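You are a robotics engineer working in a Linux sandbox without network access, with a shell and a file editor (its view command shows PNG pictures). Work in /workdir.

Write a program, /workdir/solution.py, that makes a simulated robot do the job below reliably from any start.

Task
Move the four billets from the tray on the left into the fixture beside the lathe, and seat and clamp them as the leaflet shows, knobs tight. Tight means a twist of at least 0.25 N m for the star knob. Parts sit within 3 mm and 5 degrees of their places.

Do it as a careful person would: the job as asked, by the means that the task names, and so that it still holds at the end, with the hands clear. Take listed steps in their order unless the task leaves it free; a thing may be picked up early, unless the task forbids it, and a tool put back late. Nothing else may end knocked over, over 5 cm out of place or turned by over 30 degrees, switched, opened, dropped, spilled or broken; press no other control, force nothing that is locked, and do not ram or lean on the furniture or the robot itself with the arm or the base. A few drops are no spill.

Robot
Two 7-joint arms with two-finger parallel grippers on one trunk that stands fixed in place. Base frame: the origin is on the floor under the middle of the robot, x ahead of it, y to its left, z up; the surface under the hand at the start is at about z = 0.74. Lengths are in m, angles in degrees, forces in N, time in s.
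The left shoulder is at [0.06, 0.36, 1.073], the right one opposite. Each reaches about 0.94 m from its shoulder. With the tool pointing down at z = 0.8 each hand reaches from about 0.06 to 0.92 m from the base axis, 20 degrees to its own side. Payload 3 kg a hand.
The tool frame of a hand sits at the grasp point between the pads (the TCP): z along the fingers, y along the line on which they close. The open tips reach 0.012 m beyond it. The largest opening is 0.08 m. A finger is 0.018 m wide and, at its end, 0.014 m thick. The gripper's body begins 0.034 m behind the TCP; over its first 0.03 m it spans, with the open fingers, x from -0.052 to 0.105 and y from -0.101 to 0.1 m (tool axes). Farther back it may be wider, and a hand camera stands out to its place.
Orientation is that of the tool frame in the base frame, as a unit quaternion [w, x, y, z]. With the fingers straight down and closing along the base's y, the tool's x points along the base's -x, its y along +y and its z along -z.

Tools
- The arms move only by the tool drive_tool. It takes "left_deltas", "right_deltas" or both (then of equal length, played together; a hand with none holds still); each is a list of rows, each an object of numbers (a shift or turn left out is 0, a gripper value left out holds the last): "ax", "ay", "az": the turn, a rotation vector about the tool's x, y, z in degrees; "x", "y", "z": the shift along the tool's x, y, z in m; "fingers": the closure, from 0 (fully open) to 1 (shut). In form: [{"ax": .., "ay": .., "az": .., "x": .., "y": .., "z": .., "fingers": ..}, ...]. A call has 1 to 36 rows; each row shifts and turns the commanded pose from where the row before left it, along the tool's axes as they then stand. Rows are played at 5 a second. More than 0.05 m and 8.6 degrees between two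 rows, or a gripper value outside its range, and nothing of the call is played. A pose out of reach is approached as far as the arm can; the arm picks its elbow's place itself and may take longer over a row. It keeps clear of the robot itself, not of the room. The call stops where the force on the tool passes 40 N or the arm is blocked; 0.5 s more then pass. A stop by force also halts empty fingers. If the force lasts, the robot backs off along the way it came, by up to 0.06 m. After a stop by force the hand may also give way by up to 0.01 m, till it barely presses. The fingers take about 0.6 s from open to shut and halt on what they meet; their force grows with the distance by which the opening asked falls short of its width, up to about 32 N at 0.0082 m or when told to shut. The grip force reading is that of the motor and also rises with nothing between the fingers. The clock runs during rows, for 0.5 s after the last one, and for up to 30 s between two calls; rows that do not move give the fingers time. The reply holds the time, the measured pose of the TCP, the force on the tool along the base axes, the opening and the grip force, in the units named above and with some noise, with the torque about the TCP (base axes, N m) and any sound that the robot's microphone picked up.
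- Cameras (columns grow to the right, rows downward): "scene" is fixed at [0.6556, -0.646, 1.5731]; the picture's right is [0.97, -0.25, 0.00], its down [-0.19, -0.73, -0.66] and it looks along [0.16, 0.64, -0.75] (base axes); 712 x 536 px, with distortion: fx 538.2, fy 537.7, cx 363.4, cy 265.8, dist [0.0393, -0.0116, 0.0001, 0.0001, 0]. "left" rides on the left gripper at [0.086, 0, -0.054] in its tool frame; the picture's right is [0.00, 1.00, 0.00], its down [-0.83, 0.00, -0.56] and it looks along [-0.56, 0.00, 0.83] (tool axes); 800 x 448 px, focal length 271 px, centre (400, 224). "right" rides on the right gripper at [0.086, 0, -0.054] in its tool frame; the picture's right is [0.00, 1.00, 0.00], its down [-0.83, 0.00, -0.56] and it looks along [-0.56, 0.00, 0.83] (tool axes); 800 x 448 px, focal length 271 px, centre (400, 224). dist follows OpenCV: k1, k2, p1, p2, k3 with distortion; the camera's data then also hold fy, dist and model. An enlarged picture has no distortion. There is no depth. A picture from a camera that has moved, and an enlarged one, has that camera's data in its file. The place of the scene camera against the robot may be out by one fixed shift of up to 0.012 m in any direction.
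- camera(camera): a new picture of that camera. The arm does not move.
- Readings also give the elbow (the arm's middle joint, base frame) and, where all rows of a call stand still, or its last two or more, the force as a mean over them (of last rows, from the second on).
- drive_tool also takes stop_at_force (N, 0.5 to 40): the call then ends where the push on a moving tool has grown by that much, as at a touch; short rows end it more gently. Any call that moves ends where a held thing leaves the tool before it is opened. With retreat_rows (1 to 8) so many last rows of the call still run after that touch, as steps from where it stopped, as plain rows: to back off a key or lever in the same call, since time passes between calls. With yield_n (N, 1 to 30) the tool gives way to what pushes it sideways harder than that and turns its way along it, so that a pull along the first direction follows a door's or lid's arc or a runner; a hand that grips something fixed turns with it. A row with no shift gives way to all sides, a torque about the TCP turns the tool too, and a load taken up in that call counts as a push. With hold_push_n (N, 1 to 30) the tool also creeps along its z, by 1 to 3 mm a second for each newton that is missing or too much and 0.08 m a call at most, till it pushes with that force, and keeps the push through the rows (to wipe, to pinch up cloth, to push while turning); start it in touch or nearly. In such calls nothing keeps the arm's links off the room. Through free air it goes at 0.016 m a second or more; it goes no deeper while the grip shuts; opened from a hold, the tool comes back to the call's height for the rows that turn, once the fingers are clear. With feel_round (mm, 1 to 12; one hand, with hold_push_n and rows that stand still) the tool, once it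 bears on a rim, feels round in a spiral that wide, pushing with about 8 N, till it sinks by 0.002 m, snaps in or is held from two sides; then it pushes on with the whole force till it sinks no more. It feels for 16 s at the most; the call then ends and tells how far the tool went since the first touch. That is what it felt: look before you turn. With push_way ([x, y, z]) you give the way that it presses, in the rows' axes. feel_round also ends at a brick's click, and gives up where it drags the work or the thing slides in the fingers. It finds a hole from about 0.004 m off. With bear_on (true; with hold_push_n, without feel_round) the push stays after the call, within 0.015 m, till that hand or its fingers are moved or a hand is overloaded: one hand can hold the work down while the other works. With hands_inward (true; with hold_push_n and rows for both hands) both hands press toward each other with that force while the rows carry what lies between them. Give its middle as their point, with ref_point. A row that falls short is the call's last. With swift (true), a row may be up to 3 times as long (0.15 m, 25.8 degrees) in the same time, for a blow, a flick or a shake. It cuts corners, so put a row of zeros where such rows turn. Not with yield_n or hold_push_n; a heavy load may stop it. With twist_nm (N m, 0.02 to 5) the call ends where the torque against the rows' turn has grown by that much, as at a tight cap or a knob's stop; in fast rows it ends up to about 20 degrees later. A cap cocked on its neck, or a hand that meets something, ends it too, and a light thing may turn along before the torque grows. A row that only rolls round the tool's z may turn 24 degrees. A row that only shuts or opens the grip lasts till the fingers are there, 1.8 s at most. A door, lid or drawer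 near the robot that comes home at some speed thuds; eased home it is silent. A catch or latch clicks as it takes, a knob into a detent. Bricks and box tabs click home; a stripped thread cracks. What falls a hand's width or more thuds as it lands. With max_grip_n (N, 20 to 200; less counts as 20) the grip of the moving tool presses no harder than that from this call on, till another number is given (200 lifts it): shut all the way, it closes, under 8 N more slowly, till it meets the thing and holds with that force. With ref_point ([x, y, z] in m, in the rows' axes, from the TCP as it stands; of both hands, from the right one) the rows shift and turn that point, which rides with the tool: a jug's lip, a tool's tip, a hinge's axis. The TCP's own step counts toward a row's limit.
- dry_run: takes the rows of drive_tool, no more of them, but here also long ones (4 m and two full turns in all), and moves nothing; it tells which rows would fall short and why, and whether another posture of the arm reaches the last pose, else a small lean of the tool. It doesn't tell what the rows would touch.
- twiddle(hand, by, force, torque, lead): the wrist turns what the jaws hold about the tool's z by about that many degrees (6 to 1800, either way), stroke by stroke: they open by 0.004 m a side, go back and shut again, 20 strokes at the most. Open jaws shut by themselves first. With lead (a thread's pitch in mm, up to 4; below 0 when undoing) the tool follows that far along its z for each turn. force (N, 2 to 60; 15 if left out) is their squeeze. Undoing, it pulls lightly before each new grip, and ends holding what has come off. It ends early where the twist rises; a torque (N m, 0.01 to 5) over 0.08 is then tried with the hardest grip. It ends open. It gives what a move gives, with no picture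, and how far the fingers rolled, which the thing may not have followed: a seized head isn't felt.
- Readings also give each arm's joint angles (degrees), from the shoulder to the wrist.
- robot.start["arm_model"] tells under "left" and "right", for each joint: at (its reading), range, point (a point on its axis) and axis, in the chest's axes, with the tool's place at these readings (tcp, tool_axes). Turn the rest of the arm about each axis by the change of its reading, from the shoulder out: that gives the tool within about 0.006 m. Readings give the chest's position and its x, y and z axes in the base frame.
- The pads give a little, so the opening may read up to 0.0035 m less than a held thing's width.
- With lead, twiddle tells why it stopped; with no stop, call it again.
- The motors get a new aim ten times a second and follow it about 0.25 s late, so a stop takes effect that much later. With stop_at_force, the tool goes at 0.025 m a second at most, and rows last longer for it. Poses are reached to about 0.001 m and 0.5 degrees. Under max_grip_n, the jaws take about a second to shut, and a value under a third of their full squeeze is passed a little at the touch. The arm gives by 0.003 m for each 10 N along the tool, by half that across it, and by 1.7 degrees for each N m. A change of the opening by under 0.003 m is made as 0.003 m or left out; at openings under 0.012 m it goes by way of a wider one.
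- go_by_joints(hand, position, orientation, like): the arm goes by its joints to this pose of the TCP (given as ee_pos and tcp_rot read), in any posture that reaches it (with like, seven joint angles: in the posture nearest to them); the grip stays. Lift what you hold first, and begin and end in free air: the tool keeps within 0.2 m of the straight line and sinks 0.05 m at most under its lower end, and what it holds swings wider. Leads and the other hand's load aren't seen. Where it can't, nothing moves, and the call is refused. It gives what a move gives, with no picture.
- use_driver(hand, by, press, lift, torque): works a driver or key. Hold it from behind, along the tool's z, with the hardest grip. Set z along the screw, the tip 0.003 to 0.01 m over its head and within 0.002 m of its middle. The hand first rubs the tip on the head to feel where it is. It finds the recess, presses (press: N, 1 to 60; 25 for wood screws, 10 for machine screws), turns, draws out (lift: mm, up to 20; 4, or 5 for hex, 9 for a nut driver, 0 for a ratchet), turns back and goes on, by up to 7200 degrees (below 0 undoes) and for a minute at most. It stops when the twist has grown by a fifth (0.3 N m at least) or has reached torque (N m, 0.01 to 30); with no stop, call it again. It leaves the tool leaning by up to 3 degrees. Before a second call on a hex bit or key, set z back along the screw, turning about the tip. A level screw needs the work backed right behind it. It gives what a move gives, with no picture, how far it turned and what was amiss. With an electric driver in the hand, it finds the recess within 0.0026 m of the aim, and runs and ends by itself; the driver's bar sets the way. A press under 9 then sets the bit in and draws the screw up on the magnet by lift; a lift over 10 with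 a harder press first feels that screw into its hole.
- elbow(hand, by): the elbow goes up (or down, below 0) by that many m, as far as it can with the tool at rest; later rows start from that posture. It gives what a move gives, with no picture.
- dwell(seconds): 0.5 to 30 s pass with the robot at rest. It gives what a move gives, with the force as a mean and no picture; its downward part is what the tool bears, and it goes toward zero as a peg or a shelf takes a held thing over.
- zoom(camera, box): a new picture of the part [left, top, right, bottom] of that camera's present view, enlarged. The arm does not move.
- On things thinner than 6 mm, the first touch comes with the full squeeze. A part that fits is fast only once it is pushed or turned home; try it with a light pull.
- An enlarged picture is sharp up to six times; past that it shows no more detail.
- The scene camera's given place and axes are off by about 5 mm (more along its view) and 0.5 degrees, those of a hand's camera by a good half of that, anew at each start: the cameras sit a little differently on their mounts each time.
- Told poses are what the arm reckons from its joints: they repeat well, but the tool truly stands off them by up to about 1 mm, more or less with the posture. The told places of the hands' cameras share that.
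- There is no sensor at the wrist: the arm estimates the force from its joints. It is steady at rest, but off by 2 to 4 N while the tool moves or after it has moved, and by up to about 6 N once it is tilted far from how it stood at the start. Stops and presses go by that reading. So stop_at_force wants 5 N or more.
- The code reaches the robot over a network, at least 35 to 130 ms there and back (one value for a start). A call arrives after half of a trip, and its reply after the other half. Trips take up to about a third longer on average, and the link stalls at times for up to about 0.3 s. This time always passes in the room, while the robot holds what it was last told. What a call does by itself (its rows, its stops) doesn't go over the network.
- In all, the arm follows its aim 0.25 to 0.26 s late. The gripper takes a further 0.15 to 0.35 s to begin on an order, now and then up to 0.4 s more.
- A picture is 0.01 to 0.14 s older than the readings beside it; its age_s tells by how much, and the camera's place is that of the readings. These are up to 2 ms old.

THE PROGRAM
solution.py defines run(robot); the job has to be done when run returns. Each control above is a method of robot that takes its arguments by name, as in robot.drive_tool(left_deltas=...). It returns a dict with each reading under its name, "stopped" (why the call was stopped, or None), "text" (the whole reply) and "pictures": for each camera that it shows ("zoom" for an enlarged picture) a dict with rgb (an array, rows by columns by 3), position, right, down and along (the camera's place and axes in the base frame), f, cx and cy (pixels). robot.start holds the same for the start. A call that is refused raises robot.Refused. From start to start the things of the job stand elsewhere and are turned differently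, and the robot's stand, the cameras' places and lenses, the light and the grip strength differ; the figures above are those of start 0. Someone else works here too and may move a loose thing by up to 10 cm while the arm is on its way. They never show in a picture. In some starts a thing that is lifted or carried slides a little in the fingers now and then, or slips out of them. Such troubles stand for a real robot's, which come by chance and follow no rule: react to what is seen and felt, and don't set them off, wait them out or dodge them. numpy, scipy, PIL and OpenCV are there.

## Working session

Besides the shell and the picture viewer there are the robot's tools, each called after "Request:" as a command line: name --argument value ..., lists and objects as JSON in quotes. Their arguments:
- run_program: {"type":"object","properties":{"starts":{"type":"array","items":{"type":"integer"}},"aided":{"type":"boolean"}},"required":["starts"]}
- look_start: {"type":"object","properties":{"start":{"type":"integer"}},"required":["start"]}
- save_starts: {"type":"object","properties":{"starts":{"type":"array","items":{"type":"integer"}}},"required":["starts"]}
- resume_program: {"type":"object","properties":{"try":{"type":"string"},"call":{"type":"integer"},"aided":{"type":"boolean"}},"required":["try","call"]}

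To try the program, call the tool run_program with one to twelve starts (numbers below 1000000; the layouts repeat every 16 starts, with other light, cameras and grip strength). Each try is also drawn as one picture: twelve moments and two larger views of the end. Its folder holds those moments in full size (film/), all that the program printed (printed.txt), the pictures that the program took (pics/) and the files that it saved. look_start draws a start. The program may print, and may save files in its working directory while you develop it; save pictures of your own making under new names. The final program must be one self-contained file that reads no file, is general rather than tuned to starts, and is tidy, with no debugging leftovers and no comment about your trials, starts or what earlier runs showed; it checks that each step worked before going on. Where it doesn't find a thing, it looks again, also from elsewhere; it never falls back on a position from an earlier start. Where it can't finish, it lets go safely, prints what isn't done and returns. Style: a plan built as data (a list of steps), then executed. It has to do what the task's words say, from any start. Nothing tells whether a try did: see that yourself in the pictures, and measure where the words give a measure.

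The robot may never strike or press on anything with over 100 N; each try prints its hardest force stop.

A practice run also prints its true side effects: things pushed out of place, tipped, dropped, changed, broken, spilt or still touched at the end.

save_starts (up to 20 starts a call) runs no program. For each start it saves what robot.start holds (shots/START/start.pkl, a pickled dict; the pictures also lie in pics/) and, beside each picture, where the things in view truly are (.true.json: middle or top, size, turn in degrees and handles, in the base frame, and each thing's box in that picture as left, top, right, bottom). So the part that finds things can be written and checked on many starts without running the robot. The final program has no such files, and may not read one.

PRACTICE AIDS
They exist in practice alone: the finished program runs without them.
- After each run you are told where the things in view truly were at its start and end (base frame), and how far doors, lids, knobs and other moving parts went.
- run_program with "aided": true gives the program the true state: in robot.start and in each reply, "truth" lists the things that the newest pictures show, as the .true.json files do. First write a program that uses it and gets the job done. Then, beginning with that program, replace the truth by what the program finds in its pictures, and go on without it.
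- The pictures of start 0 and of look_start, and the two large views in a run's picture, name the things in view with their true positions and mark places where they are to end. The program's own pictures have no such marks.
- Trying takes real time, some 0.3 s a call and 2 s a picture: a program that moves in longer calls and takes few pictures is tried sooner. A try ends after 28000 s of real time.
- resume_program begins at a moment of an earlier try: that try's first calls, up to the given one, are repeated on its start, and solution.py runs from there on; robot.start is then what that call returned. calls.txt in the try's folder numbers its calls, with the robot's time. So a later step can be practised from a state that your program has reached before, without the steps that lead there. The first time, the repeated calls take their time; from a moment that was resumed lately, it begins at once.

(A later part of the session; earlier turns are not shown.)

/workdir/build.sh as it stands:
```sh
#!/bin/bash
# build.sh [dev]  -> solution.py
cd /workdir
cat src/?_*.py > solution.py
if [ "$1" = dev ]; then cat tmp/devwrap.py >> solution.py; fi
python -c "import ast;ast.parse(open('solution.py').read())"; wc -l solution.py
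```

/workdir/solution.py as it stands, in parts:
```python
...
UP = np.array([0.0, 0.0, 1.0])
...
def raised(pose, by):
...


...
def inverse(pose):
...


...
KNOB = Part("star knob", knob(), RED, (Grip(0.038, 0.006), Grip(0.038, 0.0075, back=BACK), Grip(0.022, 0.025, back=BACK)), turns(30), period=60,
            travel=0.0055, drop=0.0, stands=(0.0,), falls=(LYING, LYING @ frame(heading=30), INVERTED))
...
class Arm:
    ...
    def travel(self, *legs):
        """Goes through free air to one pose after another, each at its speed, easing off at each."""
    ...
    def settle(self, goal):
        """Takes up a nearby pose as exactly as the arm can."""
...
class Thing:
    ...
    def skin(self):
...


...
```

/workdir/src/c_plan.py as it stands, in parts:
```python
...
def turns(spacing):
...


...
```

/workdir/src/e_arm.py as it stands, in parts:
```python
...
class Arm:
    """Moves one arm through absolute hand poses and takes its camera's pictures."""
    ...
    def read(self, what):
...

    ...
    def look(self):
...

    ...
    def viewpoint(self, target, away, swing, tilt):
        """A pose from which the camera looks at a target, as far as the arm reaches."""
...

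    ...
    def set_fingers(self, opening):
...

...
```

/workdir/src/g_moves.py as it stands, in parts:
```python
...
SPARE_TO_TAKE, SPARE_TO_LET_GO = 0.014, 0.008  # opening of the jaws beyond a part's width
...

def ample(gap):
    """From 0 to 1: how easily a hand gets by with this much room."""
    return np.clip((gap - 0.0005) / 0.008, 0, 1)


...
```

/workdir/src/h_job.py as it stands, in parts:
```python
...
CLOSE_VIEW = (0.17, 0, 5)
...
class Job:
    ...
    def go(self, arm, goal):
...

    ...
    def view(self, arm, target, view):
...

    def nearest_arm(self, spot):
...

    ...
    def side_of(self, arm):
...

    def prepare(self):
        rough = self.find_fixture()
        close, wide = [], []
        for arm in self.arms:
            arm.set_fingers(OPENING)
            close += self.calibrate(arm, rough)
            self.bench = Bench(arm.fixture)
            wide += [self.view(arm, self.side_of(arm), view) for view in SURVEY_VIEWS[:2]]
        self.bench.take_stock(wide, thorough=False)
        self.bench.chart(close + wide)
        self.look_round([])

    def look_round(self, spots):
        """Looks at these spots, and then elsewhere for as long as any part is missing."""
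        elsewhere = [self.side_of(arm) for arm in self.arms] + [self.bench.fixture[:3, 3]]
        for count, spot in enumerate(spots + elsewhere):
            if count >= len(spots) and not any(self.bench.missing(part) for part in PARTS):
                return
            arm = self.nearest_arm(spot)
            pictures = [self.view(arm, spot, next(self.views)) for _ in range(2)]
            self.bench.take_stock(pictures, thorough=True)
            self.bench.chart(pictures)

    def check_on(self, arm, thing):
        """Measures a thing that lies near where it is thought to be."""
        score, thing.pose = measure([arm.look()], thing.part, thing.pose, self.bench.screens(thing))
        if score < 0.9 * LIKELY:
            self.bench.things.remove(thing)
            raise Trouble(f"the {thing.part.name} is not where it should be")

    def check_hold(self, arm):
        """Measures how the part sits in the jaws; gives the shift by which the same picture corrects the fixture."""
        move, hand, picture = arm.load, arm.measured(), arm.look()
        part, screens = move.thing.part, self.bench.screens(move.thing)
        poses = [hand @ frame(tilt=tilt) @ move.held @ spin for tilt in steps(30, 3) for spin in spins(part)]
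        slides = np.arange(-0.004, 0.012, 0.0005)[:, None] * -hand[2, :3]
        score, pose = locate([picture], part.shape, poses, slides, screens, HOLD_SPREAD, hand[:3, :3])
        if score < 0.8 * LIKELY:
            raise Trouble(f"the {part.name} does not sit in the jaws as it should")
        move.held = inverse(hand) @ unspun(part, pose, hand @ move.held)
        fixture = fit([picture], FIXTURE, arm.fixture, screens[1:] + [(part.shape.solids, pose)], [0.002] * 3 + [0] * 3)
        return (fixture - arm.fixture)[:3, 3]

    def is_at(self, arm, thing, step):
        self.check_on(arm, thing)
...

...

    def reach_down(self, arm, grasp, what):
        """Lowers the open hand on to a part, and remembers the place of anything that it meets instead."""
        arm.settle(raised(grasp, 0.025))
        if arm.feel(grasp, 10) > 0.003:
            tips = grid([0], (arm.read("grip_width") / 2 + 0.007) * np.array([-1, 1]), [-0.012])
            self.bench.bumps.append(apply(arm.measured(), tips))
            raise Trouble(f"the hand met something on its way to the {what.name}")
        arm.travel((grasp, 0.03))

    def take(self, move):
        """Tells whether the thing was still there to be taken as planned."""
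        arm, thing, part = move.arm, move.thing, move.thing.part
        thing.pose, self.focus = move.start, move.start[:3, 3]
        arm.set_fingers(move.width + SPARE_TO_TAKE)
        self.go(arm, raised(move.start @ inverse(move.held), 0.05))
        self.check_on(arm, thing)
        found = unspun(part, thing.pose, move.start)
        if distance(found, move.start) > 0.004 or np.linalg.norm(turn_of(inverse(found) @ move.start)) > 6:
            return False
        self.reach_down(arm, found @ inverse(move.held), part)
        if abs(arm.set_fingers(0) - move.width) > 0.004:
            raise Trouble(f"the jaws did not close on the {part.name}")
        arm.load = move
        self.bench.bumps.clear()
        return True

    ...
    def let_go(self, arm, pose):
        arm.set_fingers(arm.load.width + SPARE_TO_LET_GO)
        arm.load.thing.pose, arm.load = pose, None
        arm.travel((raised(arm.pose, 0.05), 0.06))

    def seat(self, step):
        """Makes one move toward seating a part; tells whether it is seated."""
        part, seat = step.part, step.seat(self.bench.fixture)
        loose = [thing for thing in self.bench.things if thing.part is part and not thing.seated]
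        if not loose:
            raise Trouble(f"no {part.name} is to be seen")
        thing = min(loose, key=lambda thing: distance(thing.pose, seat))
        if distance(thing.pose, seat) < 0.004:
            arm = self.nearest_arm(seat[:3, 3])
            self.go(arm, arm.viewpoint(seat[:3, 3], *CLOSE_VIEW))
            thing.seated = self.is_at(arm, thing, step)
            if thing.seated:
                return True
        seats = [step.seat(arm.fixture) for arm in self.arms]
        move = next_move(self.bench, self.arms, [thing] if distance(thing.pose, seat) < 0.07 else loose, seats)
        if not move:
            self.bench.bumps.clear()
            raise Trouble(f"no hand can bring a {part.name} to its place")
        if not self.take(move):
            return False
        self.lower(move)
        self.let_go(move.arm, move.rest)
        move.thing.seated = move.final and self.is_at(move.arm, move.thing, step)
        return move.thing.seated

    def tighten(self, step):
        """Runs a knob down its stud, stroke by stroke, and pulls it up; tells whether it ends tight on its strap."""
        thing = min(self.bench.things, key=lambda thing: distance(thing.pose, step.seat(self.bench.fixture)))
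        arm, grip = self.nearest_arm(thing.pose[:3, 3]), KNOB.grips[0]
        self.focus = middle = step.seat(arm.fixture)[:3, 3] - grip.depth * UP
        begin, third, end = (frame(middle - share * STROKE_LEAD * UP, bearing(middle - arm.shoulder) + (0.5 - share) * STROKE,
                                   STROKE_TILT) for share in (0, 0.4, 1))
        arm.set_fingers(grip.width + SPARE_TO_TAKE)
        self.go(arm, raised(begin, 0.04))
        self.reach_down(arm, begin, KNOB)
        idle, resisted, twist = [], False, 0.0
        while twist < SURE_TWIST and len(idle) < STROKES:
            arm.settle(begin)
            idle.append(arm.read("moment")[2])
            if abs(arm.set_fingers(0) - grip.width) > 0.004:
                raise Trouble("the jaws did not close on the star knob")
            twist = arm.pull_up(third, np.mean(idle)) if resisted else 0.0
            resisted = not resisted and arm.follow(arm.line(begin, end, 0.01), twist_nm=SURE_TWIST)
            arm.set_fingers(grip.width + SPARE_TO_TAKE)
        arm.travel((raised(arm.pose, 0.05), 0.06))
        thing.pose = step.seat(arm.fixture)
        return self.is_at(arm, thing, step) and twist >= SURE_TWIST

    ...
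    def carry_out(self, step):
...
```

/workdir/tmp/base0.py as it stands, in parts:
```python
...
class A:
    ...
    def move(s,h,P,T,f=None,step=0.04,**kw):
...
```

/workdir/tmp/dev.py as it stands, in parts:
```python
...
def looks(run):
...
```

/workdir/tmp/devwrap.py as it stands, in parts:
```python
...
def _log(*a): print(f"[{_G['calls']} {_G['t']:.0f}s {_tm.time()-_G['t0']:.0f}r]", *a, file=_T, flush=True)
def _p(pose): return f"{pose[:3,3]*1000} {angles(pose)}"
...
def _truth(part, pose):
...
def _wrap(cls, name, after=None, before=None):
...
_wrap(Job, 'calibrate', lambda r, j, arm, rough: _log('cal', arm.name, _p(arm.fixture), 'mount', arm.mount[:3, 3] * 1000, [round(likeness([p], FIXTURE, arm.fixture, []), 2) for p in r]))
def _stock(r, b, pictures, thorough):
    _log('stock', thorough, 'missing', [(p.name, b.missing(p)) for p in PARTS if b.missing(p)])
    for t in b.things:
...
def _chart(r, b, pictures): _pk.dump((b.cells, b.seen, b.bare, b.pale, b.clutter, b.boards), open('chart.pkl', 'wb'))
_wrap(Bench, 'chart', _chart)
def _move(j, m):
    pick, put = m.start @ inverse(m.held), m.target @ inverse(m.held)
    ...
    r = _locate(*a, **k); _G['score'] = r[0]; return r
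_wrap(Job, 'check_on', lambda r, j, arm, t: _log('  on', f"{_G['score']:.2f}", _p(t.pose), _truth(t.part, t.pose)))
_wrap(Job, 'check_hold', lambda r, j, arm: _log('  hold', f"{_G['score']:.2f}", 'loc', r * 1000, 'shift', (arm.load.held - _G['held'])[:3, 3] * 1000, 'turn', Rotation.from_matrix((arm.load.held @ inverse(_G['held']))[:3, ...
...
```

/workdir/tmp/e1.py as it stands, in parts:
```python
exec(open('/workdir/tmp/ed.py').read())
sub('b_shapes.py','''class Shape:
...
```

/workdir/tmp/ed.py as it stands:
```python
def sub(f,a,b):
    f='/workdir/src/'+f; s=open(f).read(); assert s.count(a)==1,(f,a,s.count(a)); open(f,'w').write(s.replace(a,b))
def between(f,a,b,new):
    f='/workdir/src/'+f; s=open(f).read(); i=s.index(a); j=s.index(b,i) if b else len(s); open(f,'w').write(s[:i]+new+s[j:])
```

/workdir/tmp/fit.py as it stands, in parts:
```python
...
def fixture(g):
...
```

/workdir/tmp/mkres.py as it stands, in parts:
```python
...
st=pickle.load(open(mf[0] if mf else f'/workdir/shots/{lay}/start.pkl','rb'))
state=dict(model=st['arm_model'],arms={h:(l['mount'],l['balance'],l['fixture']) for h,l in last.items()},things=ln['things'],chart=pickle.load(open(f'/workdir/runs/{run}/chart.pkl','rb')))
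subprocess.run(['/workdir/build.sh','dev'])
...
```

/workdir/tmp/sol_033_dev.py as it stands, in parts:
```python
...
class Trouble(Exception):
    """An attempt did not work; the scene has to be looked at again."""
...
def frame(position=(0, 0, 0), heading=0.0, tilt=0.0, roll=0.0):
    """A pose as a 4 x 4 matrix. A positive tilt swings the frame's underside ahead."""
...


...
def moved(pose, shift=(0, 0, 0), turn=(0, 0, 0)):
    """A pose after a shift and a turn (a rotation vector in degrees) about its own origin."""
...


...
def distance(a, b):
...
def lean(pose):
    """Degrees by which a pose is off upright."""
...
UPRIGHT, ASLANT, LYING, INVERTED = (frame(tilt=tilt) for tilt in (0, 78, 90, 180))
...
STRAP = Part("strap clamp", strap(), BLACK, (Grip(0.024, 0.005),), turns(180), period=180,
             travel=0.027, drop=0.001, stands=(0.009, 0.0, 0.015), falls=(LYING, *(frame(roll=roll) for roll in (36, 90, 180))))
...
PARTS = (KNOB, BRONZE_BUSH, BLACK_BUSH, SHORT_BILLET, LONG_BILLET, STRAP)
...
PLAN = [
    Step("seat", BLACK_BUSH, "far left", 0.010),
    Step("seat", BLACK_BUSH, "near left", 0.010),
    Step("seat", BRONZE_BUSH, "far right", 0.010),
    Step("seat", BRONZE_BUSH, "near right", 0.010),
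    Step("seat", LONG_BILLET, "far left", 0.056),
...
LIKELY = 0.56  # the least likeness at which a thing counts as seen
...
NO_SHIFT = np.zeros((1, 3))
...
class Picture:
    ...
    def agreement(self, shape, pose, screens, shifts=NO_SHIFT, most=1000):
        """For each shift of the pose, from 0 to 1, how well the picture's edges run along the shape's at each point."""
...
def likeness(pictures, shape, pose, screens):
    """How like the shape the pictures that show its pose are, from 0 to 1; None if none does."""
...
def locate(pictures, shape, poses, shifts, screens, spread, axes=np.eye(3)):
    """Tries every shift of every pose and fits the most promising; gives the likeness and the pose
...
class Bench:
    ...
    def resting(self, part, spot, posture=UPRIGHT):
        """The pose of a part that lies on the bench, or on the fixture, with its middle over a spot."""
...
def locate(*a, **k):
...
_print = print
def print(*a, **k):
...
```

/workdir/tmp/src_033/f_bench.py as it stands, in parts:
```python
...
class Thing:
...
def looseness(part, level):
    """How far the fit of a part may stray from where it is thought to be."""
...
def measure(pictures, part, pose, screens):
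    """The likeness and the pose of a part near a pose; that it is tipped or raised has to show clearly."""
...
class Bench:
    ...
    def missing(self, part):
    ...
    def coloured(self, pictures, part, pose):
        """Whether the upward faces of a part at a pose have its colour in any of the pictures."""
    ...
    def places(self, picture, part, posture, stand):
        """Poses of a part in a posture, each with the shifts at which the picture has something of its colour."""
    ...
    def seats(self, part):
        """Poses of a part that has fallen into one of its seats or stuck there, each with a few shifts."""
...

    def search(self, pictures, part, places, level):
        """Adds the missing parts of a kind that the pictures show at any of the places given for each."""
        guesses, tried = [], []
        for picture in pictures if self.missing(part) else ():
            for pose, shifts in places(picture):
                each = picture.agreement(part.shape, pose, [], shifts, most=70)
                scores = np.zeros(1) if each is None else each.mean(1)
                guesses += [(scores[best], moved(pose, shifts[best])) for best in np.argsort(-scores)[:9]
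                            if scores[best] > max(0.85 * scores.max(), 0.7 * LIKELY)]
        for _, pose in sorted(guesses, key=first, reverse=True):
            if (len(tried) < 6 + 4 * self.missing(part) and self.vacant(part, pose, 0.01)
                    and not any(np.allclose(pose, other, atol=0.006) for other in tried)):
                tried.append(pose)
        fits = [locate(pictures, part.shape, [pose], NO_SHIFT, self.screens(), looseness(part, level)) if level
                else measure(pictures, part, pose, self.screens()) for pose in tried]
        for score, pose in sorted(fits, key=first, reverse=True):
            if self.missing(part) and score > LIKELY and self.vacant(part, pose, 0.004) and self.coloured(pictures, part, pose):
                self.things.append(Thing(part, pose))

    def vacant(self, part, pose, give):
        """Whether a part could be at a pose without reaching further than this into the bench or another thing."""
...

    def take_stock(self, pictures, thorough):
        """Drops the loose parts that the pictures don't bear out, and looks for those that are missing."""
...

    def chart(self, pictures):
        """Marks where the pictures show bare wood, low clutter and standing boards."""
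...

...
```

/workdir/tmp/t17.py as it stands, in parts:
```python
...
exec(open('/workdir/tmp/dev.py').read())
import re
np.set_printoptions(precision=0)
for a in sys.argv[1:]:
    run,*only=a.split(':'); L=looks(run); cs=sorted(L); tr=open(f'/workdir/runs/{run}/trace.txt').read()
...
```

```bash
cd /workdir; python - <<'E'
exec(open('tmp/ed.py').read())
between('f_bench.py','    def search(self','    def vacant(','''    def search(self, pictures, part, places, level):
        """Yields, while a part of this kind is missing, the likeliest ones that the pictures show at the places given."""
        guesses, tried = [], []
        for picture in pictures if self.missing(part) else ():
            for pose, shifts in places(picture):
                each = picture.agreement(part.shape, pose, [], shifts, most=70)
                scores = np.zeros(1) if each is None else each.mean(1)
                guesses += [(scores[best], moved(pose, shifts[best])) for best in np.argsort(-scores)[:9]
                            if scores[best] > max(0.85 * scores.max(), 0.7 * LIKELY)]
        for _, pose in sorted(guesses, key=first, reverse=True):
            if (len(tried) < 6 + 4 * self.missing(part) and self.vacant(part, pose, 0.01)
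                    and not any(np.allclose(pose, other, atol=0.006) for other in tried)):
                tried.append(pose)
        fits = [locate(pictures, part.shape, [pose], NO_SHIFT, self.screens(), looseness(part, level)) if level
                else measure(pictures, part, pose, self.screens()) for pose in tried]
        for score, pose in sorted(fits, key=first, reverse=True):
            if self.missing(part) and score > LIKELY and self.vacant(part, pose, 0.004) and self.coloured(pictures, part, pose):
                yield Thing(part, pose)

''')
between('f_bench.py','    def take_stock(','    def chart(','''    def take_stock(self, pictures):
        """Adds the parts that stand as they were laid out."""
        for part in PARTS:
            for thing in self.search(pictures, part, lambda picture: self.places(picture, part, UPRIGHT, part.stands[0]), True):
                self.things.append(thing)

    def strays(self, pictures):
        """Drops the loose parts that the pictures don't bear out, and yields missing ones that they show in any posture."""
        for thing in [thing for thing in self.things if not thing.seated]:
            score = likeness(pictures, thing.part.shape, thing.pose, self.screens(thing))
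            if score is not None and score < 0.8 * LIKELY:
                self.things.remove(thing)
        for part in PARTS:
            ways = [(UPRIGHT, stand) for stand in part.stands] + [(posture, 0.002) for posture in part.falls]
            yield from self.search(pictures, part, lambda picture: itertools.chain(
                self.seats(part), *[self.places(picture, part, *way) for way in ways]), False)

''')
sub('h_job.py','take_stock(wide, thorough=False)','take_stock(wide)')
between('h_job.py','            self.bench.take_stock(pictures, thorough=True)','    def check_hold','''            for thing in self.bench.strays(pictures):
                self.bench.things.append(thing)
                self.look_closely(thing, pictures)
            self.bench.chart(pictures)

    def look_closely(self, thing, pictures=()):
        arm = self.nearest_arm(thing.pose[:3, 3])
        self.go(arm, arm.viewpoint(thing.pose[:3, 3], *CLOSE_VIEW))
        return self.check_on(arm, thing, pictures)

    def check_on(self, arm, thing, pictures=()):
        """Measures a thing that should lie near where it is thought to be; forgets it if it does not."""
        picture, screens = arm.look(), self.bench.screens(thing)
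        _, thing.pose = measure([picture, *pictures], thing.part, thing.pose, screens)
        if (likeness([picture], thing.part.shape, thing.pose, screens) or 0) < 0.9 * LIKELY:
            self.bench.things.remove(thing)
        return thing in self.bench.things

''')
E
grep -n "check_on\|is_at" src/h_job.py
```

```text
98:        return self.check_on(arm, thing, pictures)
100:    def check_on(self, arm, thing, pictures=()):
121:    def is_at(self, arm, thing, step):
122:        self.check_on(arm, thing)
144:        self.check_on(arm, thing)
193:            thing.seated = self.is_at(arm, thing, step)
205:        move.thing.seated = move.final and self.is_at(move.arm, move.thing, step)
229:        return self.is_at(arm, thing, step) and twist >= SURE_TWIST
```

```bash
cd /workdir; python - <<'E'
exec(open('tmp/ed.py').read())
between('h_job.py','    def look_round(','    def check_hold','''    def look_round(self, spots):
        """Takes stock anew at these spots, and then elsewhere for as long as any part is missing."""
        bench = self.bench
        elsewhere = [self.side_of(arm) for arm in self.arms] + [bench.fixture[:3, 3]]
        for count, spot in enumerate(spots + elsewhere):
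            if count >= len(spots) and not any(bench.missing(part) for part in PARTS):
                return
            pictures = [self.view(self.nearest_arm(spot), spot, next(self.views)) for _ in range(2)]
            bench.forget(pictures, near=spots[count:])
            for thing in bench.strays(pictures):
                bench.things.append(thing)
                self.sees(self.close_in(thing.pose), thing, pictures)
            bench.chart(pictures)

    def close_in(self, pose):
        arm = self.nearest_arm(pose[:3, 3])
        self.go(arm, arm.viewpoint(pose[:3, 3], *CLOSE_VIEW))
        return arm

    def sees(self, arm, thing, earlier=()):
        """Measures a thing that should lie near where it is thought to be; forgets it if it does not."""
        picture, screens = arm.look(), self.bench.screens(thing)
        _, thing.pose = measure([picture, *earlier], thing.part, thing.pose, screens)
        if (likeness([picture], thing.part.shape, thing.pose, screens) or 0) < 0.9 * LIKELY:
            self.bench.things.remove(thing)
        return thing in self.bench.things

    def check_on(self, arm, thing):
        if not self.sees(arm, thing):
            raise Trouble(f"the {thing.part.name} is not where it should be")

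''')
sub('h_job.py','''            arm = self.nearest_arm(seat[:3, 3])
            self.go(arm, arm.viewpoint(seat[:3, 3], *CLOSE_VIEW))
            thing.seated = self.is_at(arm, thing, step)
''','''            thing.seated = self.is_at(self.close_in(seat), thing, step)
''')
between('f_bench.py','    def strays(','        for part in PARTS:\n            ways','''    def forget(self, pictures, near):
        """Drops the loose parts near these spots, and those that the pictures don't bear out."""
        for thing in [thing for thing in self.things if not thing.seated]:
            score = likeness(pictures, thing.part.shape, thing.pose, self.screens(thing))
            if score is not None and (score < 0.8 * LIKELY or any(np.hypot(*(thing.pose[:3, 3] - spot)[:2]) < 0.03 for spot in near)):
                self.things.remove(thing)

    def strays(self, pictures):
        """Yields missing parts that the pictures show in any posture."""
''')
s=open('tmp/devwrap.py').read()
s=s.replace('def _stock(r, b, pictures, thorough):\n    _log(\'stock\', thorough,','def _stock(r, b, pictures, thorough=False):\n    _log(\'stock\', thorough,')
s=s.replace("_wrap(Bench, 'chart', _chart)","_wrap(Bench, 'chart', _chart)\n_wrap(Bench, 'forget', lambda r, b, pictures, near: _log('stock True', 'missing', [(p.name, b.missing(p)) for p in PARTS if b.missing(p)]))")
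s=s.replace("""_wrap(Job, 'check_on', lambda r, j, arm, t: _log('  on', f"{_G['score']:.2f}", _p(t.pose), _truth(t.part, t.pose)))""","""_wrap(Job, 'sees', lambda r, j, arm, t, e=(): _log('  seen' if e else '  on', r, t.part.name, f"{_G['score']:.2f}", _p(t.pose), f'lean {lean(t.pose):.0f}', _truth(t.part, t.pose)),
      lambda j, arm, t, e=(): e and _log('  stray', f"{likeness(e, t.part.shape, t.pose, j.bench.screens(t)):.2f}", _p(t.pose)))""")
open('tmp/devwrap.py','w').write(s)
E
cat > tmp/x2.py <<'E'
def experiment(job):
    b=job.bench
    b.things=[t for t in b.things if t.part is not STRAP or t.seated or lean(t.pose)<3 and abs(t.pose[2,3]-.77)<.003]
    PLAN[:]=PLAN
    job.look_round([np.array([0.812,-0.278,0.77])])
    for step in PLAN[8:10]:
        if not any(t.seated and distance(t.pose,step.seat(b.fixture))<.01 for t in b.things): job.carry_out(step)
    raise SystemExit
E
grep -n "^\[3[01]" runs/030_start12/trace.txt | cut -c1-170 | head -20; python tmp/mkres.py 030_start12 311 tmp/x2.py
```

```text
114:[302 516s 605r]   feel 10 left [-0.1  0.2  0.3] F [-0.5 -0.7 -0.1]
115:[303 517s 607r]   took True 0.0238 43.3
116:[304 521s 615r]    afresh [-0.6  0.2  0. ] [ 0.4 -0.   0.2]
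117:[304 521s 615r] DROP strap clamp [ 780.4 -100.1  884. ] [-0.3 -0.   0. ]
118:[304 521s 615r] ## seat the right strap clamp: the right arm dropped it on purpose (score 0.82)
119:[311 538s 634r] stock True missing []
120:[311 538s 634r]       strap clamp [790.3  34.4 795.7] [-0.1  0.   0. ] lean 0 err [ 10.3  34.4 -44.8] ttilt 0
121:[311 538s 635r] ## seat the right strap clamp: no hand can bring a strap clamp to its place (score 0.27)
122:[317 561s 652r] stock True missing []
123:[317 561s 653r] ## seat the right strap clamp: no hand can bring a strap clamp to its place (score 0.27)
1437 solution.py
```

Request:
resume_program --try "030_start12" --call 311 --aided true

```text
start 12: the program ran to its end; ended at 808 s after 86 calls; force stops 0; side effects: none; picture: runs/034_start12/film.png
truly, at the start (base frame, m): black seat bush middle [0.601, 0.166, 0.754], turned -101.0 degrees; long aluminium billet middle [0.71, 0.339, 0.781], turned -88.0 degrees; black seat bush middle [0.804, 0.127, 0.754], turned -86.0 degrees; long aluminium billet middle [0.799, 0.257, 0.781], turned -88.0 degrees; strap clamp middle [0.838, -0.218, 0.759], turned -76.0 degrees; bronze seat bush middle [0.731, 0.112, 0.754], turned -82.0 degrees; short brass billet middle [0.714, 0.254, 0.775], turned -88.0 degrees; bronze seat bush middle [0.885, 0.102, 0.754], turned -117.0 degrees; short brass billet middle [0.796, 0.343, 0.775], turned -88.0 degrees; strap clamp middle [0.855, -0.286, 0.759], turned -76.0 degrees; star knob middle [0.627, -0.174, 0.753], turned -116.0 degrees; star knob middle [0.765, -0.35, 0.753], turned -89.0 degrees; blue billet tray middle [0.755, 0.298, 0.75], turned -88.0 degrees
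truly, at the end (base frame, m): black seat bush middle [0.828, 0.0, 0.766], turned -42.0 degrees; long aluminium billet middle [0.829, 0.0, 0.789], turned -88.0 degrees; black seat bush middle [0.732, 0.0, 0.766], turned 5.0 degrees; long aluminium billet middle [0.733, 0.0, 0.789], turned -57.0 degrees; strap clamp middle [0.78, -0.1, 0.817], turned -90.0 degrees; bronze seat bush middle [0.828, -0.1, 0.766], turned -127.0 degrees; short brass billet middle [0.828, -0.1, 0.782], turned -147.0 degrees; bronze seat bush middle [0.732, -0.1, 0.766], turned -117.0 degrees; short brass billet middle [0.732, -0.1, 0.782], turned 167.0 degrees; strap clamp middle [0.78, 0.0, 0.83], turned -90.0 degrees; star knob middle [0.627, -0.174, 0.753], turned -116.0 degrees; star knob middle [0.765, -0.35, 0.753], turned -89.0 degrees; strap rest middle [0.87, -0.258, 0.748], turned -65.0 degrees; billet fixture leaflet middle [1.084, 0.011, 0.873], turned -105.0 degrees; blue billet tray middle [0.755, 0.298, 0.75], turned -88.0 degrees
seat the right strap clamp: the strap clamp is not where it should be
calls 86 pics 15 sim 808s real 378s cpu 132s mem 192
```

```bash
cd /workdir; cut -c1-200 runs/034_start12/trace.txt
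```

```text
[4 546s 7r] stock True missing [('strap clamp', 1)]
[5 581s 70r]   stray 0.72 [ 822.1 -273.4  749.7] [113.4  -0.1  89.2]
[6 581s 72r]   seen True strap clamp 0.74 [ 821.6 -273.9  752. ] [113.8   0.7  89.3] lean 89 err [-0.  -0.1 -0.1] ttilt 90
[6 581s 105r] MOVE right strap clamp relay 0.0 w14 lean 89>90 pick [ 823.2 -295.2  762.7] [-66.6  31.3   0.8] sl 56 put [602.2   3.7 785.7] [135. -58.   0.] sl 140
[9 616s 127r]   on True strap clamp 0.79 [ 820.8 -273.4  750.4] [-66.4  -0.5 -94.1] lean 94 err [-0.8  0.4 -0.8] ttilt 90
[13 622s 132r]   feel 10 left [-0.1 -0.7 -0.5] F [ 0.2 -0.3  2.3]
[14 624s 134r]   took True 0.0139 43.4
[17 634s 156r]   hold 0.80 loc [-0.  -0.5  0.9] shift [ 2.3  1.1 -0.1] turn [ 0.5 -0.3  0.9] err [-0.3 -1.3 -0.8] ttilt 90
[23 641s 168r]   ease True probes 0 left [-0.1 -0.3  0.2] cmd [0. 0. 0.]
[25 645s 171r] MOVE left strap clamp final 0.19 w24 lean 90>0 pick [608.5  -5.5 803.7] [-135.  -60.   -0.] sl 138 put [780.4 -99.6 823.2] [-0.1 30.   0. ] sl 23
[29 661s 183r]   on False strap clamp 0.22 [602.9 -12.3 810.3] [ -8.6 -87.2 154.4] lean 93 err [-43.   45.8  58.8] ttilt 90
[29 661s 183r] ## seat the right strap clamp: the strap clamp is not where it should be (score 0.22)
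[35 679s 194r] stock True missing [('strap clamp', 1)]
[36 712s 249r]   stray 0.79 [646.  -59.6 752.3] [-63.1  -0.4  91.3]
[37 712s 251r]   seen True strap clamp 0.81 [646.6 -59.7 751.6] [-63.1  -0.4  90.7] lean 91 err [-0.   0.  -0.3] ttilt 90
[37 712s 263r] MOVE right strap clamp relay 0.01 w14 lean 91>90 pick [643.7 -38.9 762.8] [116.  -49.6  -1.1] sl 97 put [617.7 -95.8 825.7] [135.  40.   0.] sl 125
[40 732s 274r]   on True strap clamp 0.72 [646.4 -60.1 753.4] [116.5  -1.9 -87.8] lean 88 err [-0.2 -0.5  1. ] ttilt 90
[44 739s 279r]   feel 10 left [-0.3  0.2  0.7] F [-1.7 -1.8  4.2]
[45 740s 281r]   took True 0.0139 42.8
[47 745s 293r]   hold 0.79 loc [0. 0. 0.] shift [ 2.4 -0.5 -2.2] turn [-0.5 -2.9 -0.9] err [-0.4  1.  -0.6] ttilt 90
[53 751s 304r]   ease True probes 0 left [-0.8 -0.3 -0.7] cmd [0. 0. 0.]
[55 755s 307r] MOVE left strap clamp final 0.2 w24 lean 90>0 pick [608.5 -89.5 803.7] [-135.  -60.   -0.] sl 74 put [780.4 -99.6 823.2] [-0.1 30.   0. ] sl 23
[59 771s 320r]   on True strap clamp 0.78 [611.3 -89.8 802.6] [  64.9  -88.3 -163.7] lean 92 err [ 1.2  2.1 -1.1] ttilt 90
[59 771s 320r]   took False 0.0379 0.0
[59 771s 320r] MOVE left strap clamp final 0.19 w24 lean 92>0 pick [614.6 -86.  802.7] [-132.3  -61.6   -1. ] sl 60 put [780.4 -99.6 823.2] [-0.1 30.   0. ] sl 23
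[62 775s 324r]   on True strap clamp 0.78 [613.  -88.9 803.1] [  49.8  -86.6 -179. ] lean 93 err [ 2.9  3.  -0.3] ttilt 90
[65 781s 327r]   feel 10 left [-0.1  0.5 -0.1] F [-0.9 -0.4  3.3]
[66 782s 329r]   took True 0.024 42.8
[69 792s 352r]   hold 0.78 loc [-0.3 -0.   0.7] shift [ 0.9  0.4 -0.7] turn [-0.   1.4 -0.1] err [ 0.6  0.3 -4.6] ttilt 3
[83 804s 373r]   ease True probes 0 left [ 0.9 -0.1  1.5] cmd [0. 0. 0.]
[86 808s 378r]   on True strap clamp 0.76 [780.8 -99.4 827.3] [-0.  0.  0.] lean 0 err [ 0.8  0.6 -0.2] ttilt 0
[86 808s 378r]   is_at True [0.5 0.1 0.2] [0. 0. 0.]
```

View /workdir/runs/034_start12/film.png

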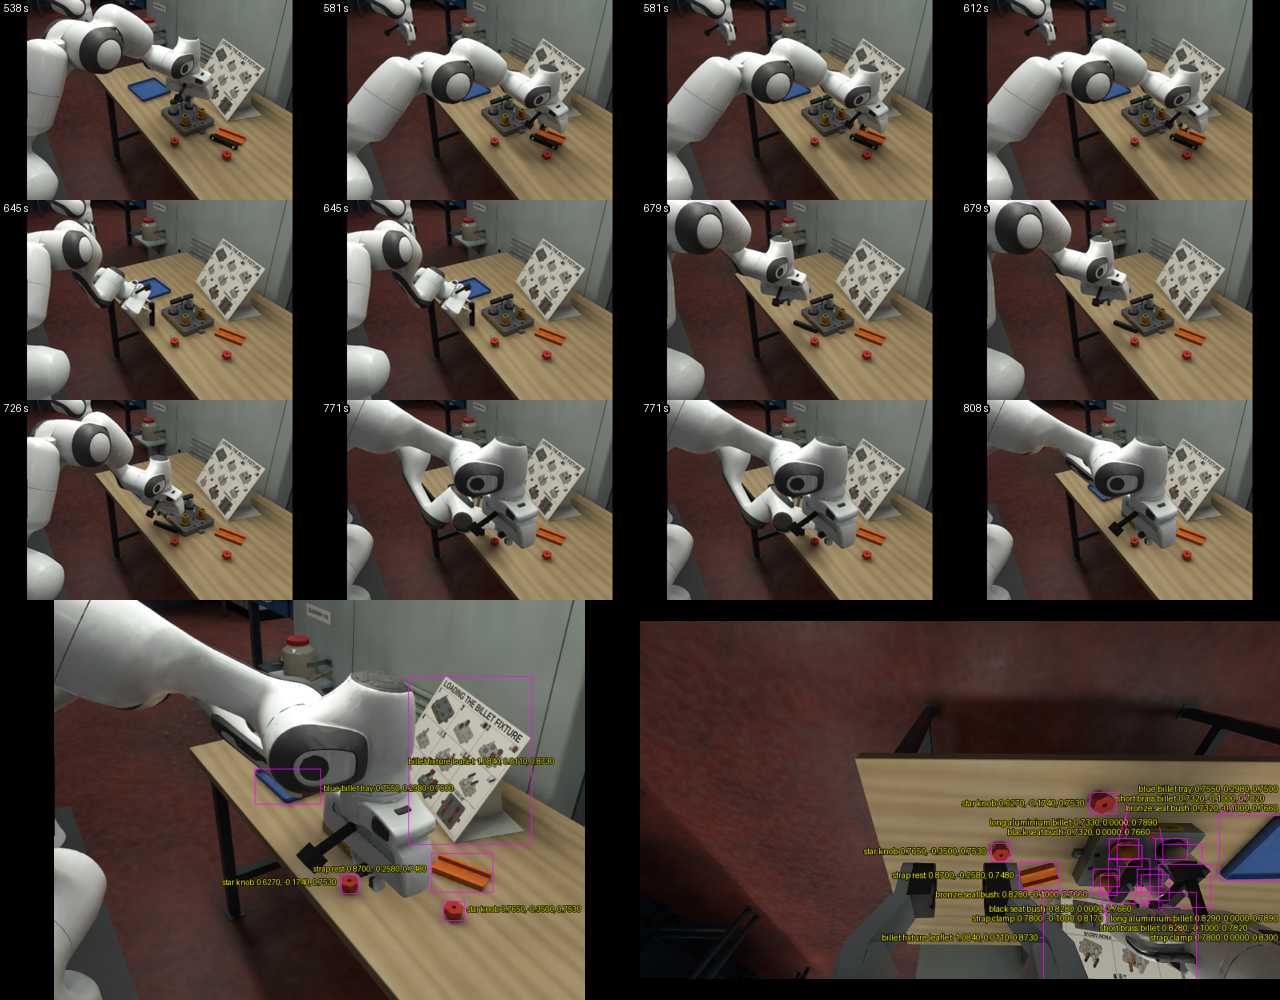

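```bash
cd /workdir; sed -n '333,342p' runs/034_start12/calls.txt | cut -c1-100; head -3 runs/034_start12/calls.txt; cat > tmp/x3.py <<'E'
def experiment(job):
    b=job.bench
    th=next(t for t in b.things if t.part is STRAP and not t.seated)
    th.pose=b.resting(STRAP,np.array([.6085,-.0055,0]),frame(heading=-135)@LYING)
    for cand in turns(45):
        pass
    def t(tag):
        o=job.robot.camera(camera='scene'); _print(tag,[(x['centre'],x['tilt'],x['yaw']) for x in o['truth'] if 'clamp' in x['name']])
    t('begin')
    fol=Arm.follow
    def f(arm,poses,**o):
        for k in range(0,len(poses),4):
            r=fol(arm,poses[k:k+4],**o); t(f"{arm.name} {_p(arm.pose)}")
    Arm.follow=f
    R,L=job.arms
    L.set_fingers(.038)
    job.go(L,frame((.6085,-.0055,.8537),-135,-60))
    raise SystemExit
E
python - <<'E'
import pickle
f=open('/workdir/runs/034_start12/looks.pkl','rb')
while True:
    try:l=pickle.load(f)
    except EOFError:break
    print(l['call'],l['hand'],end='; ')
E
```

```text
333 640.4 s drive_tool
334 641.2 s drive_tool
335 642.6 s drive_tool
336 644.6 s drive_tool
337 646.0 s drive_tool
338 653.8 s drive_tool
339 661.4 s drive_tool
340 661.5 s camera
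341 663.0 s drive_tool
342 670.6 s drive_tool
1 4.4 s drive_tool
2 6.2 s drive_tool
3 8.8 s drive_tool
2 right; 4 right; 6 right; 9 right; 17 right; 29 left; 33 right; 35 right; 37 right; 40 right; 47 right; 59 left; 62 left; 69 left; 86 left; 
```

```bash
cd /workdir; python - <<'E'
s=open('tmp/mkres.py').read()
s=s.replace("state=dict(","import re\nold=[m for m in re.findall(r\"_b.b64decode\\((b'.*?')\\)\",open(glob.glob(f'/workdir/runs/{run}/solution.py')[0]).read())] if glob.glob(f'/workdir/runs/{run}/solution.py') else []\nstate=dict(")
open('tmp/mkres.py','w').write(s)
E
ls runs/034_start12; sed -i 's/^import re$//; /^old=/d' tmp/mkres.py; python tmp/mkres.py 034_start12 29 tmp/x3.py
```

```text
calls.txt
chart.pkl
film
film.png
looks.pkl
model.pkl
pics
printed.txt
solution.py
trace.txt
1437 solution.py
```

Request:
resume_program --try "034_start12" --call 336 --aided true

```text
start 12: the program ran to its end; ended at 674 s after 38 calls; force stops 0; side effects: fx strap0 on the floor; picture: runs/035_start12/film.png
truly, at the start (base frame, m): black seat bush middle [0.601, 0.166, 0.754], turned -101.0 degrees; long aluminium billet middle [0.71, 0.339, 0.781], turned -88.0 degrees; black seat bush middle [0.804, 0.127, 0.754], turned -86.0 degrees; long aluminium billet middle [0.799, 0.257, 0.781], turned -88.0 degrees; strap clamp middle [0.838, -0.218, 0.759], turned -76.0 degrees; bronze seat bush middle [0.731, 0.112, 0.754], turned -82.0 degrees; short brass billet middle [0.714, 0.254, 0.775], turned -88.0 degrees; bronze seat bush middle [0.885, 0.102, 0.754], turned -117.0 degrees; short brass billet middle [0.796, 0.343, 0.775], turned -88.0 degrees; strap clamp middle [0.855, -0.286, 0.759], turned -76.0 degrees; star knob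 middle [0.627, -0.174, 0.753], turned -116.0 degrees; star knob middle [0.765, -0.35, 0.753], turned -89.0 degrees; blue billet tray middle [0.755, 0.298, 0.75], turned -88.0 degrees
truly, at the end (base frame, m): black seat bush middle [0.828, 0.0, 0.766], turned -42.0 degrees; long aluminium billet middle [0.829, 0.0, 0.789], turned -88.0 degrees; black seat bush middle [0.732, 0.0, 0.766], turned 5.0 degrees; long aluminium billet middle [0.733, 0.0, 0.789], turned -57.0 degrees; strap clamp middle [0.334, 0.229, 0.011], turned 92.0 degrees; bronze seat bush middle [0.828, -0.1, 0.766], turned -127.0 degrees; short brass billet middle [0.828, -0.1, 0.782], turned -147.0 degrees; bronze seat bush middle [0.732, -0.1, 0.766], turned -117.0 degrees; short brass billet middle [0.732, -0.1, 0.782], turned 167.0 degrees; strap clamp middle [0.78, 0.0, 0.83], turned -90.0 degrees; star knob middle [0.627, -0.174, 0.753], turned -116.0 degrees; star knob middle [0.765, -0.35, 0.753], turned -89.0 degrees; blue billet tray middle [0.755, 0.298, 0.75], turned -88.0 degrees; strap rest middle [0.87, -0.258, 0.748], turned -65.0 degrees
begin [([0.614, 0.001, 0.804], 90, -44.0), ([0.78, 0.0, 0.83], 0, -90.0)]
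right [604.    3.2 900.9] [133.2 -58.3  -2.2] [([0.541, -0.031, 0.747], 151, -80.0), ([0.78, 0.0, 0.83], 0, -90.0)]
right [604.    3.2 964.1] [133.2 -58.3  -2.2] [([0.334, 0.229, 0.011], 41, 92.0), ([0.78, 0.0, 0.83], 0, -90.0)]
right [ 604.     3.2 1027.3] [133.2 -58.3  -2.2] [([0.334, 0.229, 0.011], 41, 92.0), ([0.78, 0.0, 0.83], 0, -90.0)]
right [ 597.5  -20.1 1043.1] [126.2 -55.3  -2.1] [([0.334, 0.229, 0.011], 41, 92.0), ([0.78, 0.0, 0.83], 0, -90.0)]
right [ 571.3 -113.5 1043.1] [ 98.2 -43.   -1.6] [([0.334, 0.229, 0.011], 41, 92.0), ([0.78, 0.0, 0.83], 0, -90.0)]
right [ 545.2 -206.8 1043.1] [ 70.1 -30.7  -1.2] [([0.334, 0.229, 0.011], 41, 92.0), ([0.78, 0.0, 0.83], 0, -90.0)]
right [ 519.  -300.2 1043.1] [ 42.1 -18.4  -0.7] [([0.334, 0.229, 0.011], 41, 92.0), ([0.78, 0.0, 0.83], 0, -90.0)]
right [ 492.9 -393.5 1043.1] [14.  -6.1 -0.2] [([0.334, 0.229, 0.011], 41, 92.0), ([0.78, 0.0, 0.83], 0, -90.0)]
right [ 479.8 -440.2 1043.1] [0. 0. 0.] [([0.334, 0.229, 0.011], 41, 92.0), ([0.78, 0.0, 0.83], 0, -90.0)]
left [ 507.7  347.2 1040.3] [-28.6 -12.4  -0.2] [([0.334, 0.229, 0.011], 41, 92.0), ([0.78, 0.0, 0.83], 0, -90.0)]
left [ 534.6  253.1 1040.3] [-57.  -25.1  -0.1] [([0.334, 0.229, 0.011], 41, 92.0), ([0.78, 0.0, 0.83], 0, -90.0)]
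left [ 561.5  159.1 1040.3] [-85.3 -37.8  -0.1] [([0.334, 0.229, 0.011], 41, 92.0), ([0.78, 0.0, 0.83], 0, -90.0)]
left [ 588.3   65.  1040.3] [-113.7  -50.5   -0. ] [([0.334, 0.229, 0.011], 41, 92.0), ([0.78, 0.0, 0.83], 0, -90.0)]
left [ 608.5   -5.5 1040.3] [-135.  -60.    0.] [([0.334, 0.229, 0.011], 41, 92.0), ([0.78, 0.0, 0.83], 0, -90.0)]
left [608.5  -5.5 993.6] [-135.  -60.    0.] [([0.334, 0.229, 0.011], 41, 92.0), ([0.78, 0.0, 0.83], 0, -90.0)]
left [608.5  -5.5 931.5] [-135.  -60.    0.] [([0.334, 0.229, 0.011], 41, 92.0), ([0.78, 0.0, 0.83], 0, -90.0)]
left [608.5  -5.5 869.3] [-135.  -60.    0.] [([0.334, 0.229, 0.011], 41, 92.0), ([0.78, 0.0, 0.83], 0, -90.0)]
left [608.5  -5.5 853.7] [-135.  -60.    0.] [([0.334, 0.229, 0.011], 41, 92.0), ([0.78, 0.0, 0.83], 0, -90.0)]
calls 38 pics 0 sim 674s real 103s cpu 1s mem 102
```

```bash
cd /workdir; python - <<'E'
exec(open('tmp/ed.py').read())
sub('g_moves.py','def ample(gap):','''def stand_off(hand, thing, by):
    """Where the open hand waits before it goes to a pose on a thing: above it, or behind it if the thing is tall."""
    tall = thing.skin[:, 2].max() > hand[2, 3] + 0.045
    return moved(hand, by * (hand[:3, 2] if tall else UP))


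def ample(gap):''')
sub('h_job.py','''    def reach_down(self, arm, grasp, what):''','''    def reach_for(self, arm, grasp, thing):''')
sub('h_job.py','arm.settle(raised(grasp, 0.025))','arm.settle(stand_off(grasp, thing, 0.025))')
sub('h_job.py','{what.name}','{thing.part.name}')
sub('h_job.py','self.go(arm, raised(move.start @ inverse(move.held), 0.05))','self.go(arm, stand_off(move.start @ inverse(move.held), thing, 0.05))')
sub('h_job.py','self.reach_down(arm, found @ inverse(move.held), part)','self.reach_for(arm, found @ inverse(move.held), thing)')
sub('h_job.py','self.reach_down(arm, begin, KNOB)','self.reach_for(arm, begin, thing)')
sub('h_job.py','''        arm.set_fingers(arm.load.width + SPARE_TO_LET_GO)
        arm.load.thing.pose, arm.load = pose, None
        arm.travel((raised(arm.pose, 0.05), 0.06))''','''        thing = arm.load.thing
        arm.set_fingers(arm.load.width + SPARE_TO_LET_GO)
        thing.pose, arm.load = pose, None
        arm.travel((stand_off(arm.pose, thing, 0.05), 0.06))''')
sub('h_job.py','Lowers the open hand on to a part','Brings the open hand to a part')
E
cat > tmp/x4.py <<'E'
# repeatedly throws the loose strap into some posture and recovers it
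def experiment(job):
    b=job.bench; R,L=job.arms; rng=np.random.default_rng(SEED)
    b.things=[t for t in b.things if t.part is not STRAP or t.seated]
    job.look_round([np.array([0.812,-0.278,0.77])])
    step=PLAN[9]
    for k in range(ROUNDS):
        job.carry_out(step)
        th=next(t for t in b.things if t.part is STRAP and distance(t.pose,step.seat(b.fixture))<.01); th.seated=False
        g=step.seat(R.fixture)@frame((0,0,-.005),0,8)
        R.set_fingers(.038); job.go(R,raised(g,.05)); R.travel((g,.04)); R.set_fingers(0)
        at=frame((rng.uniform(.70,.80),rng.uniform(-.30,-.22),rng.uniform(.81,.84)),rng.uniform(-40,60),rng.uniform(0,20),rng.uniform(-25,25))
        R.travel((raised(g,.07),.06),(raised(at,.9-at[2,3]),.15),(at,.1)); R.set_fingers(.06)
        _log('THROWN',_p(at)); b.things.remove(th); job.focus=at[:3,3]
        R.travel((raised(at,.08),.1))
        job.look_round([at[:3,3]*[1,1,0]+.77*UP])
    raise SystemExit
E
python tmp/mkres.py 030_start12 311 tmp/x4.py; echo "SEED,ROUNDS=1,6" >> solution.py
```

```text
1444 solution.py
```

Request:
resume_program --try "030_start12" --call 311 --aided true

```text
start 12: the program ran to its end; ended at 1330 s after 290 calls; force stops 0; side effects: none; picture: runs/036_start12/film.png
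truly, at the start (base frame, m): black seat bush middle [0.601, 0.166, 0.754], turned -101.0 degrees; long aluminium billet middle [0.71, 0.339, 0.781], turned -88.0 degrees; black seat bush middle [0.804, 0.127, 0.754], turned -86.0 degrees; long aluminium billet middle [0.799, 0.257, 0.781], turned -88.0 degrees; strap clamp middle [0.838, -0.218, 0.759], turned -76.0 degrees; bronze seat bush middle [0.731, 0.112, 0.754], turned -82.0 degrees; short brass billet middle [0.714, 0.254, 0.775], turned -88.0 degrees; bronze seat bush middle [0.885, 0.102, 0.754], turned -117.0 degrees; short brass billet middle [0.796, 0.343, 0.775], turned -88.0 degrees; strap clamp middle [0.855, -0.286, 0.759], turned -76.0 degrees; star knob middle [0.627, -0.174, 0.753], turned -116.0 degrees; star knob middle [0.765, -0.35, 0.753], turned -89.0 degrees; blue billet tray middle [0.755, 0.298, 0.75], turned -88.0 degrees
truly, at the end (base frame, m): black seat bush middle [0.828, 0.0, 0.766], turned -42.0 degrees; long aluminium billet middle [0.829, 0.0, 0.789], turned -88.0 degrees; black seat bush middle [0.732, 0.0, 0.766], turned 5.0 degrees; long aluminium billet middle [0.733, 0.0, 0.789], turned -57.0 degrees; strap clamp middle [0.734, -0.183, 0.752], turned -110.0 degrees; bronze seat bush middle [0.828, -0.1, 0.766], turned -127.0 degrees; short brass billet middle [0.828, -0.1, 0.782], turned -147.0 degrees; bronze seat bush middle [0.732, -0.1, 0.766], turned -117.0 degrees; short brass billet middle [0.732, -0.1, 0.782], turned 167.0 degrees; strap clamp middle [0.78, 0.0, 0.83], turned -90.0 degrees; star knob middle [0.627, -0.174, 0.753], turned -116.0 degrees; star knob middle [0.765, -0.35, 0.753], turned -89.0 degrees; blue billet tray middle [0.755, 0.298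, 0.75], turned -88.0 degrees
seat the right strap clamp: no hand can bring a strap clamp to its place
seat the right strap clamp: no hand can bring a strap clamp to its place
seat the right strap clamp: no hand can bring a strap clamp to its place
seat the right strap clamp: no hand can bring a strap clamp to its place
seat the right strap clamp: no hand can bring a strap clamp to its place
seat the right strap clamp: no hand can bring a strap clamp to its place
seat the right strap clamp: no hand can bring a strap clamp to its place
seat the right strap clamp: no hand can bring a strap clamp to its place
seat the right strap clamp: no hand can bring a strap clamp to its place
seat the right strap clamp: no hand can bring a strap clamp to its place
Stopping: could not seat the right strap clamp
Not done: seat the far left black seat bush; seat the near left black seat bush; seat the far right bronze seat bush; seat the near right bronze seat bush; seat the far left long aluminium billet; seat the near left long aluminium billet; seat the far right short brass billet; seat the near right short brass billet; seat the left strap clamp; seat the right strap clamp; seat the left star knob; tighten the left star knob; seat the right star knob; tighten the right star knob
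calls 290 pics 52 sim 1330s real 1174s cpu 334s mem 208
```

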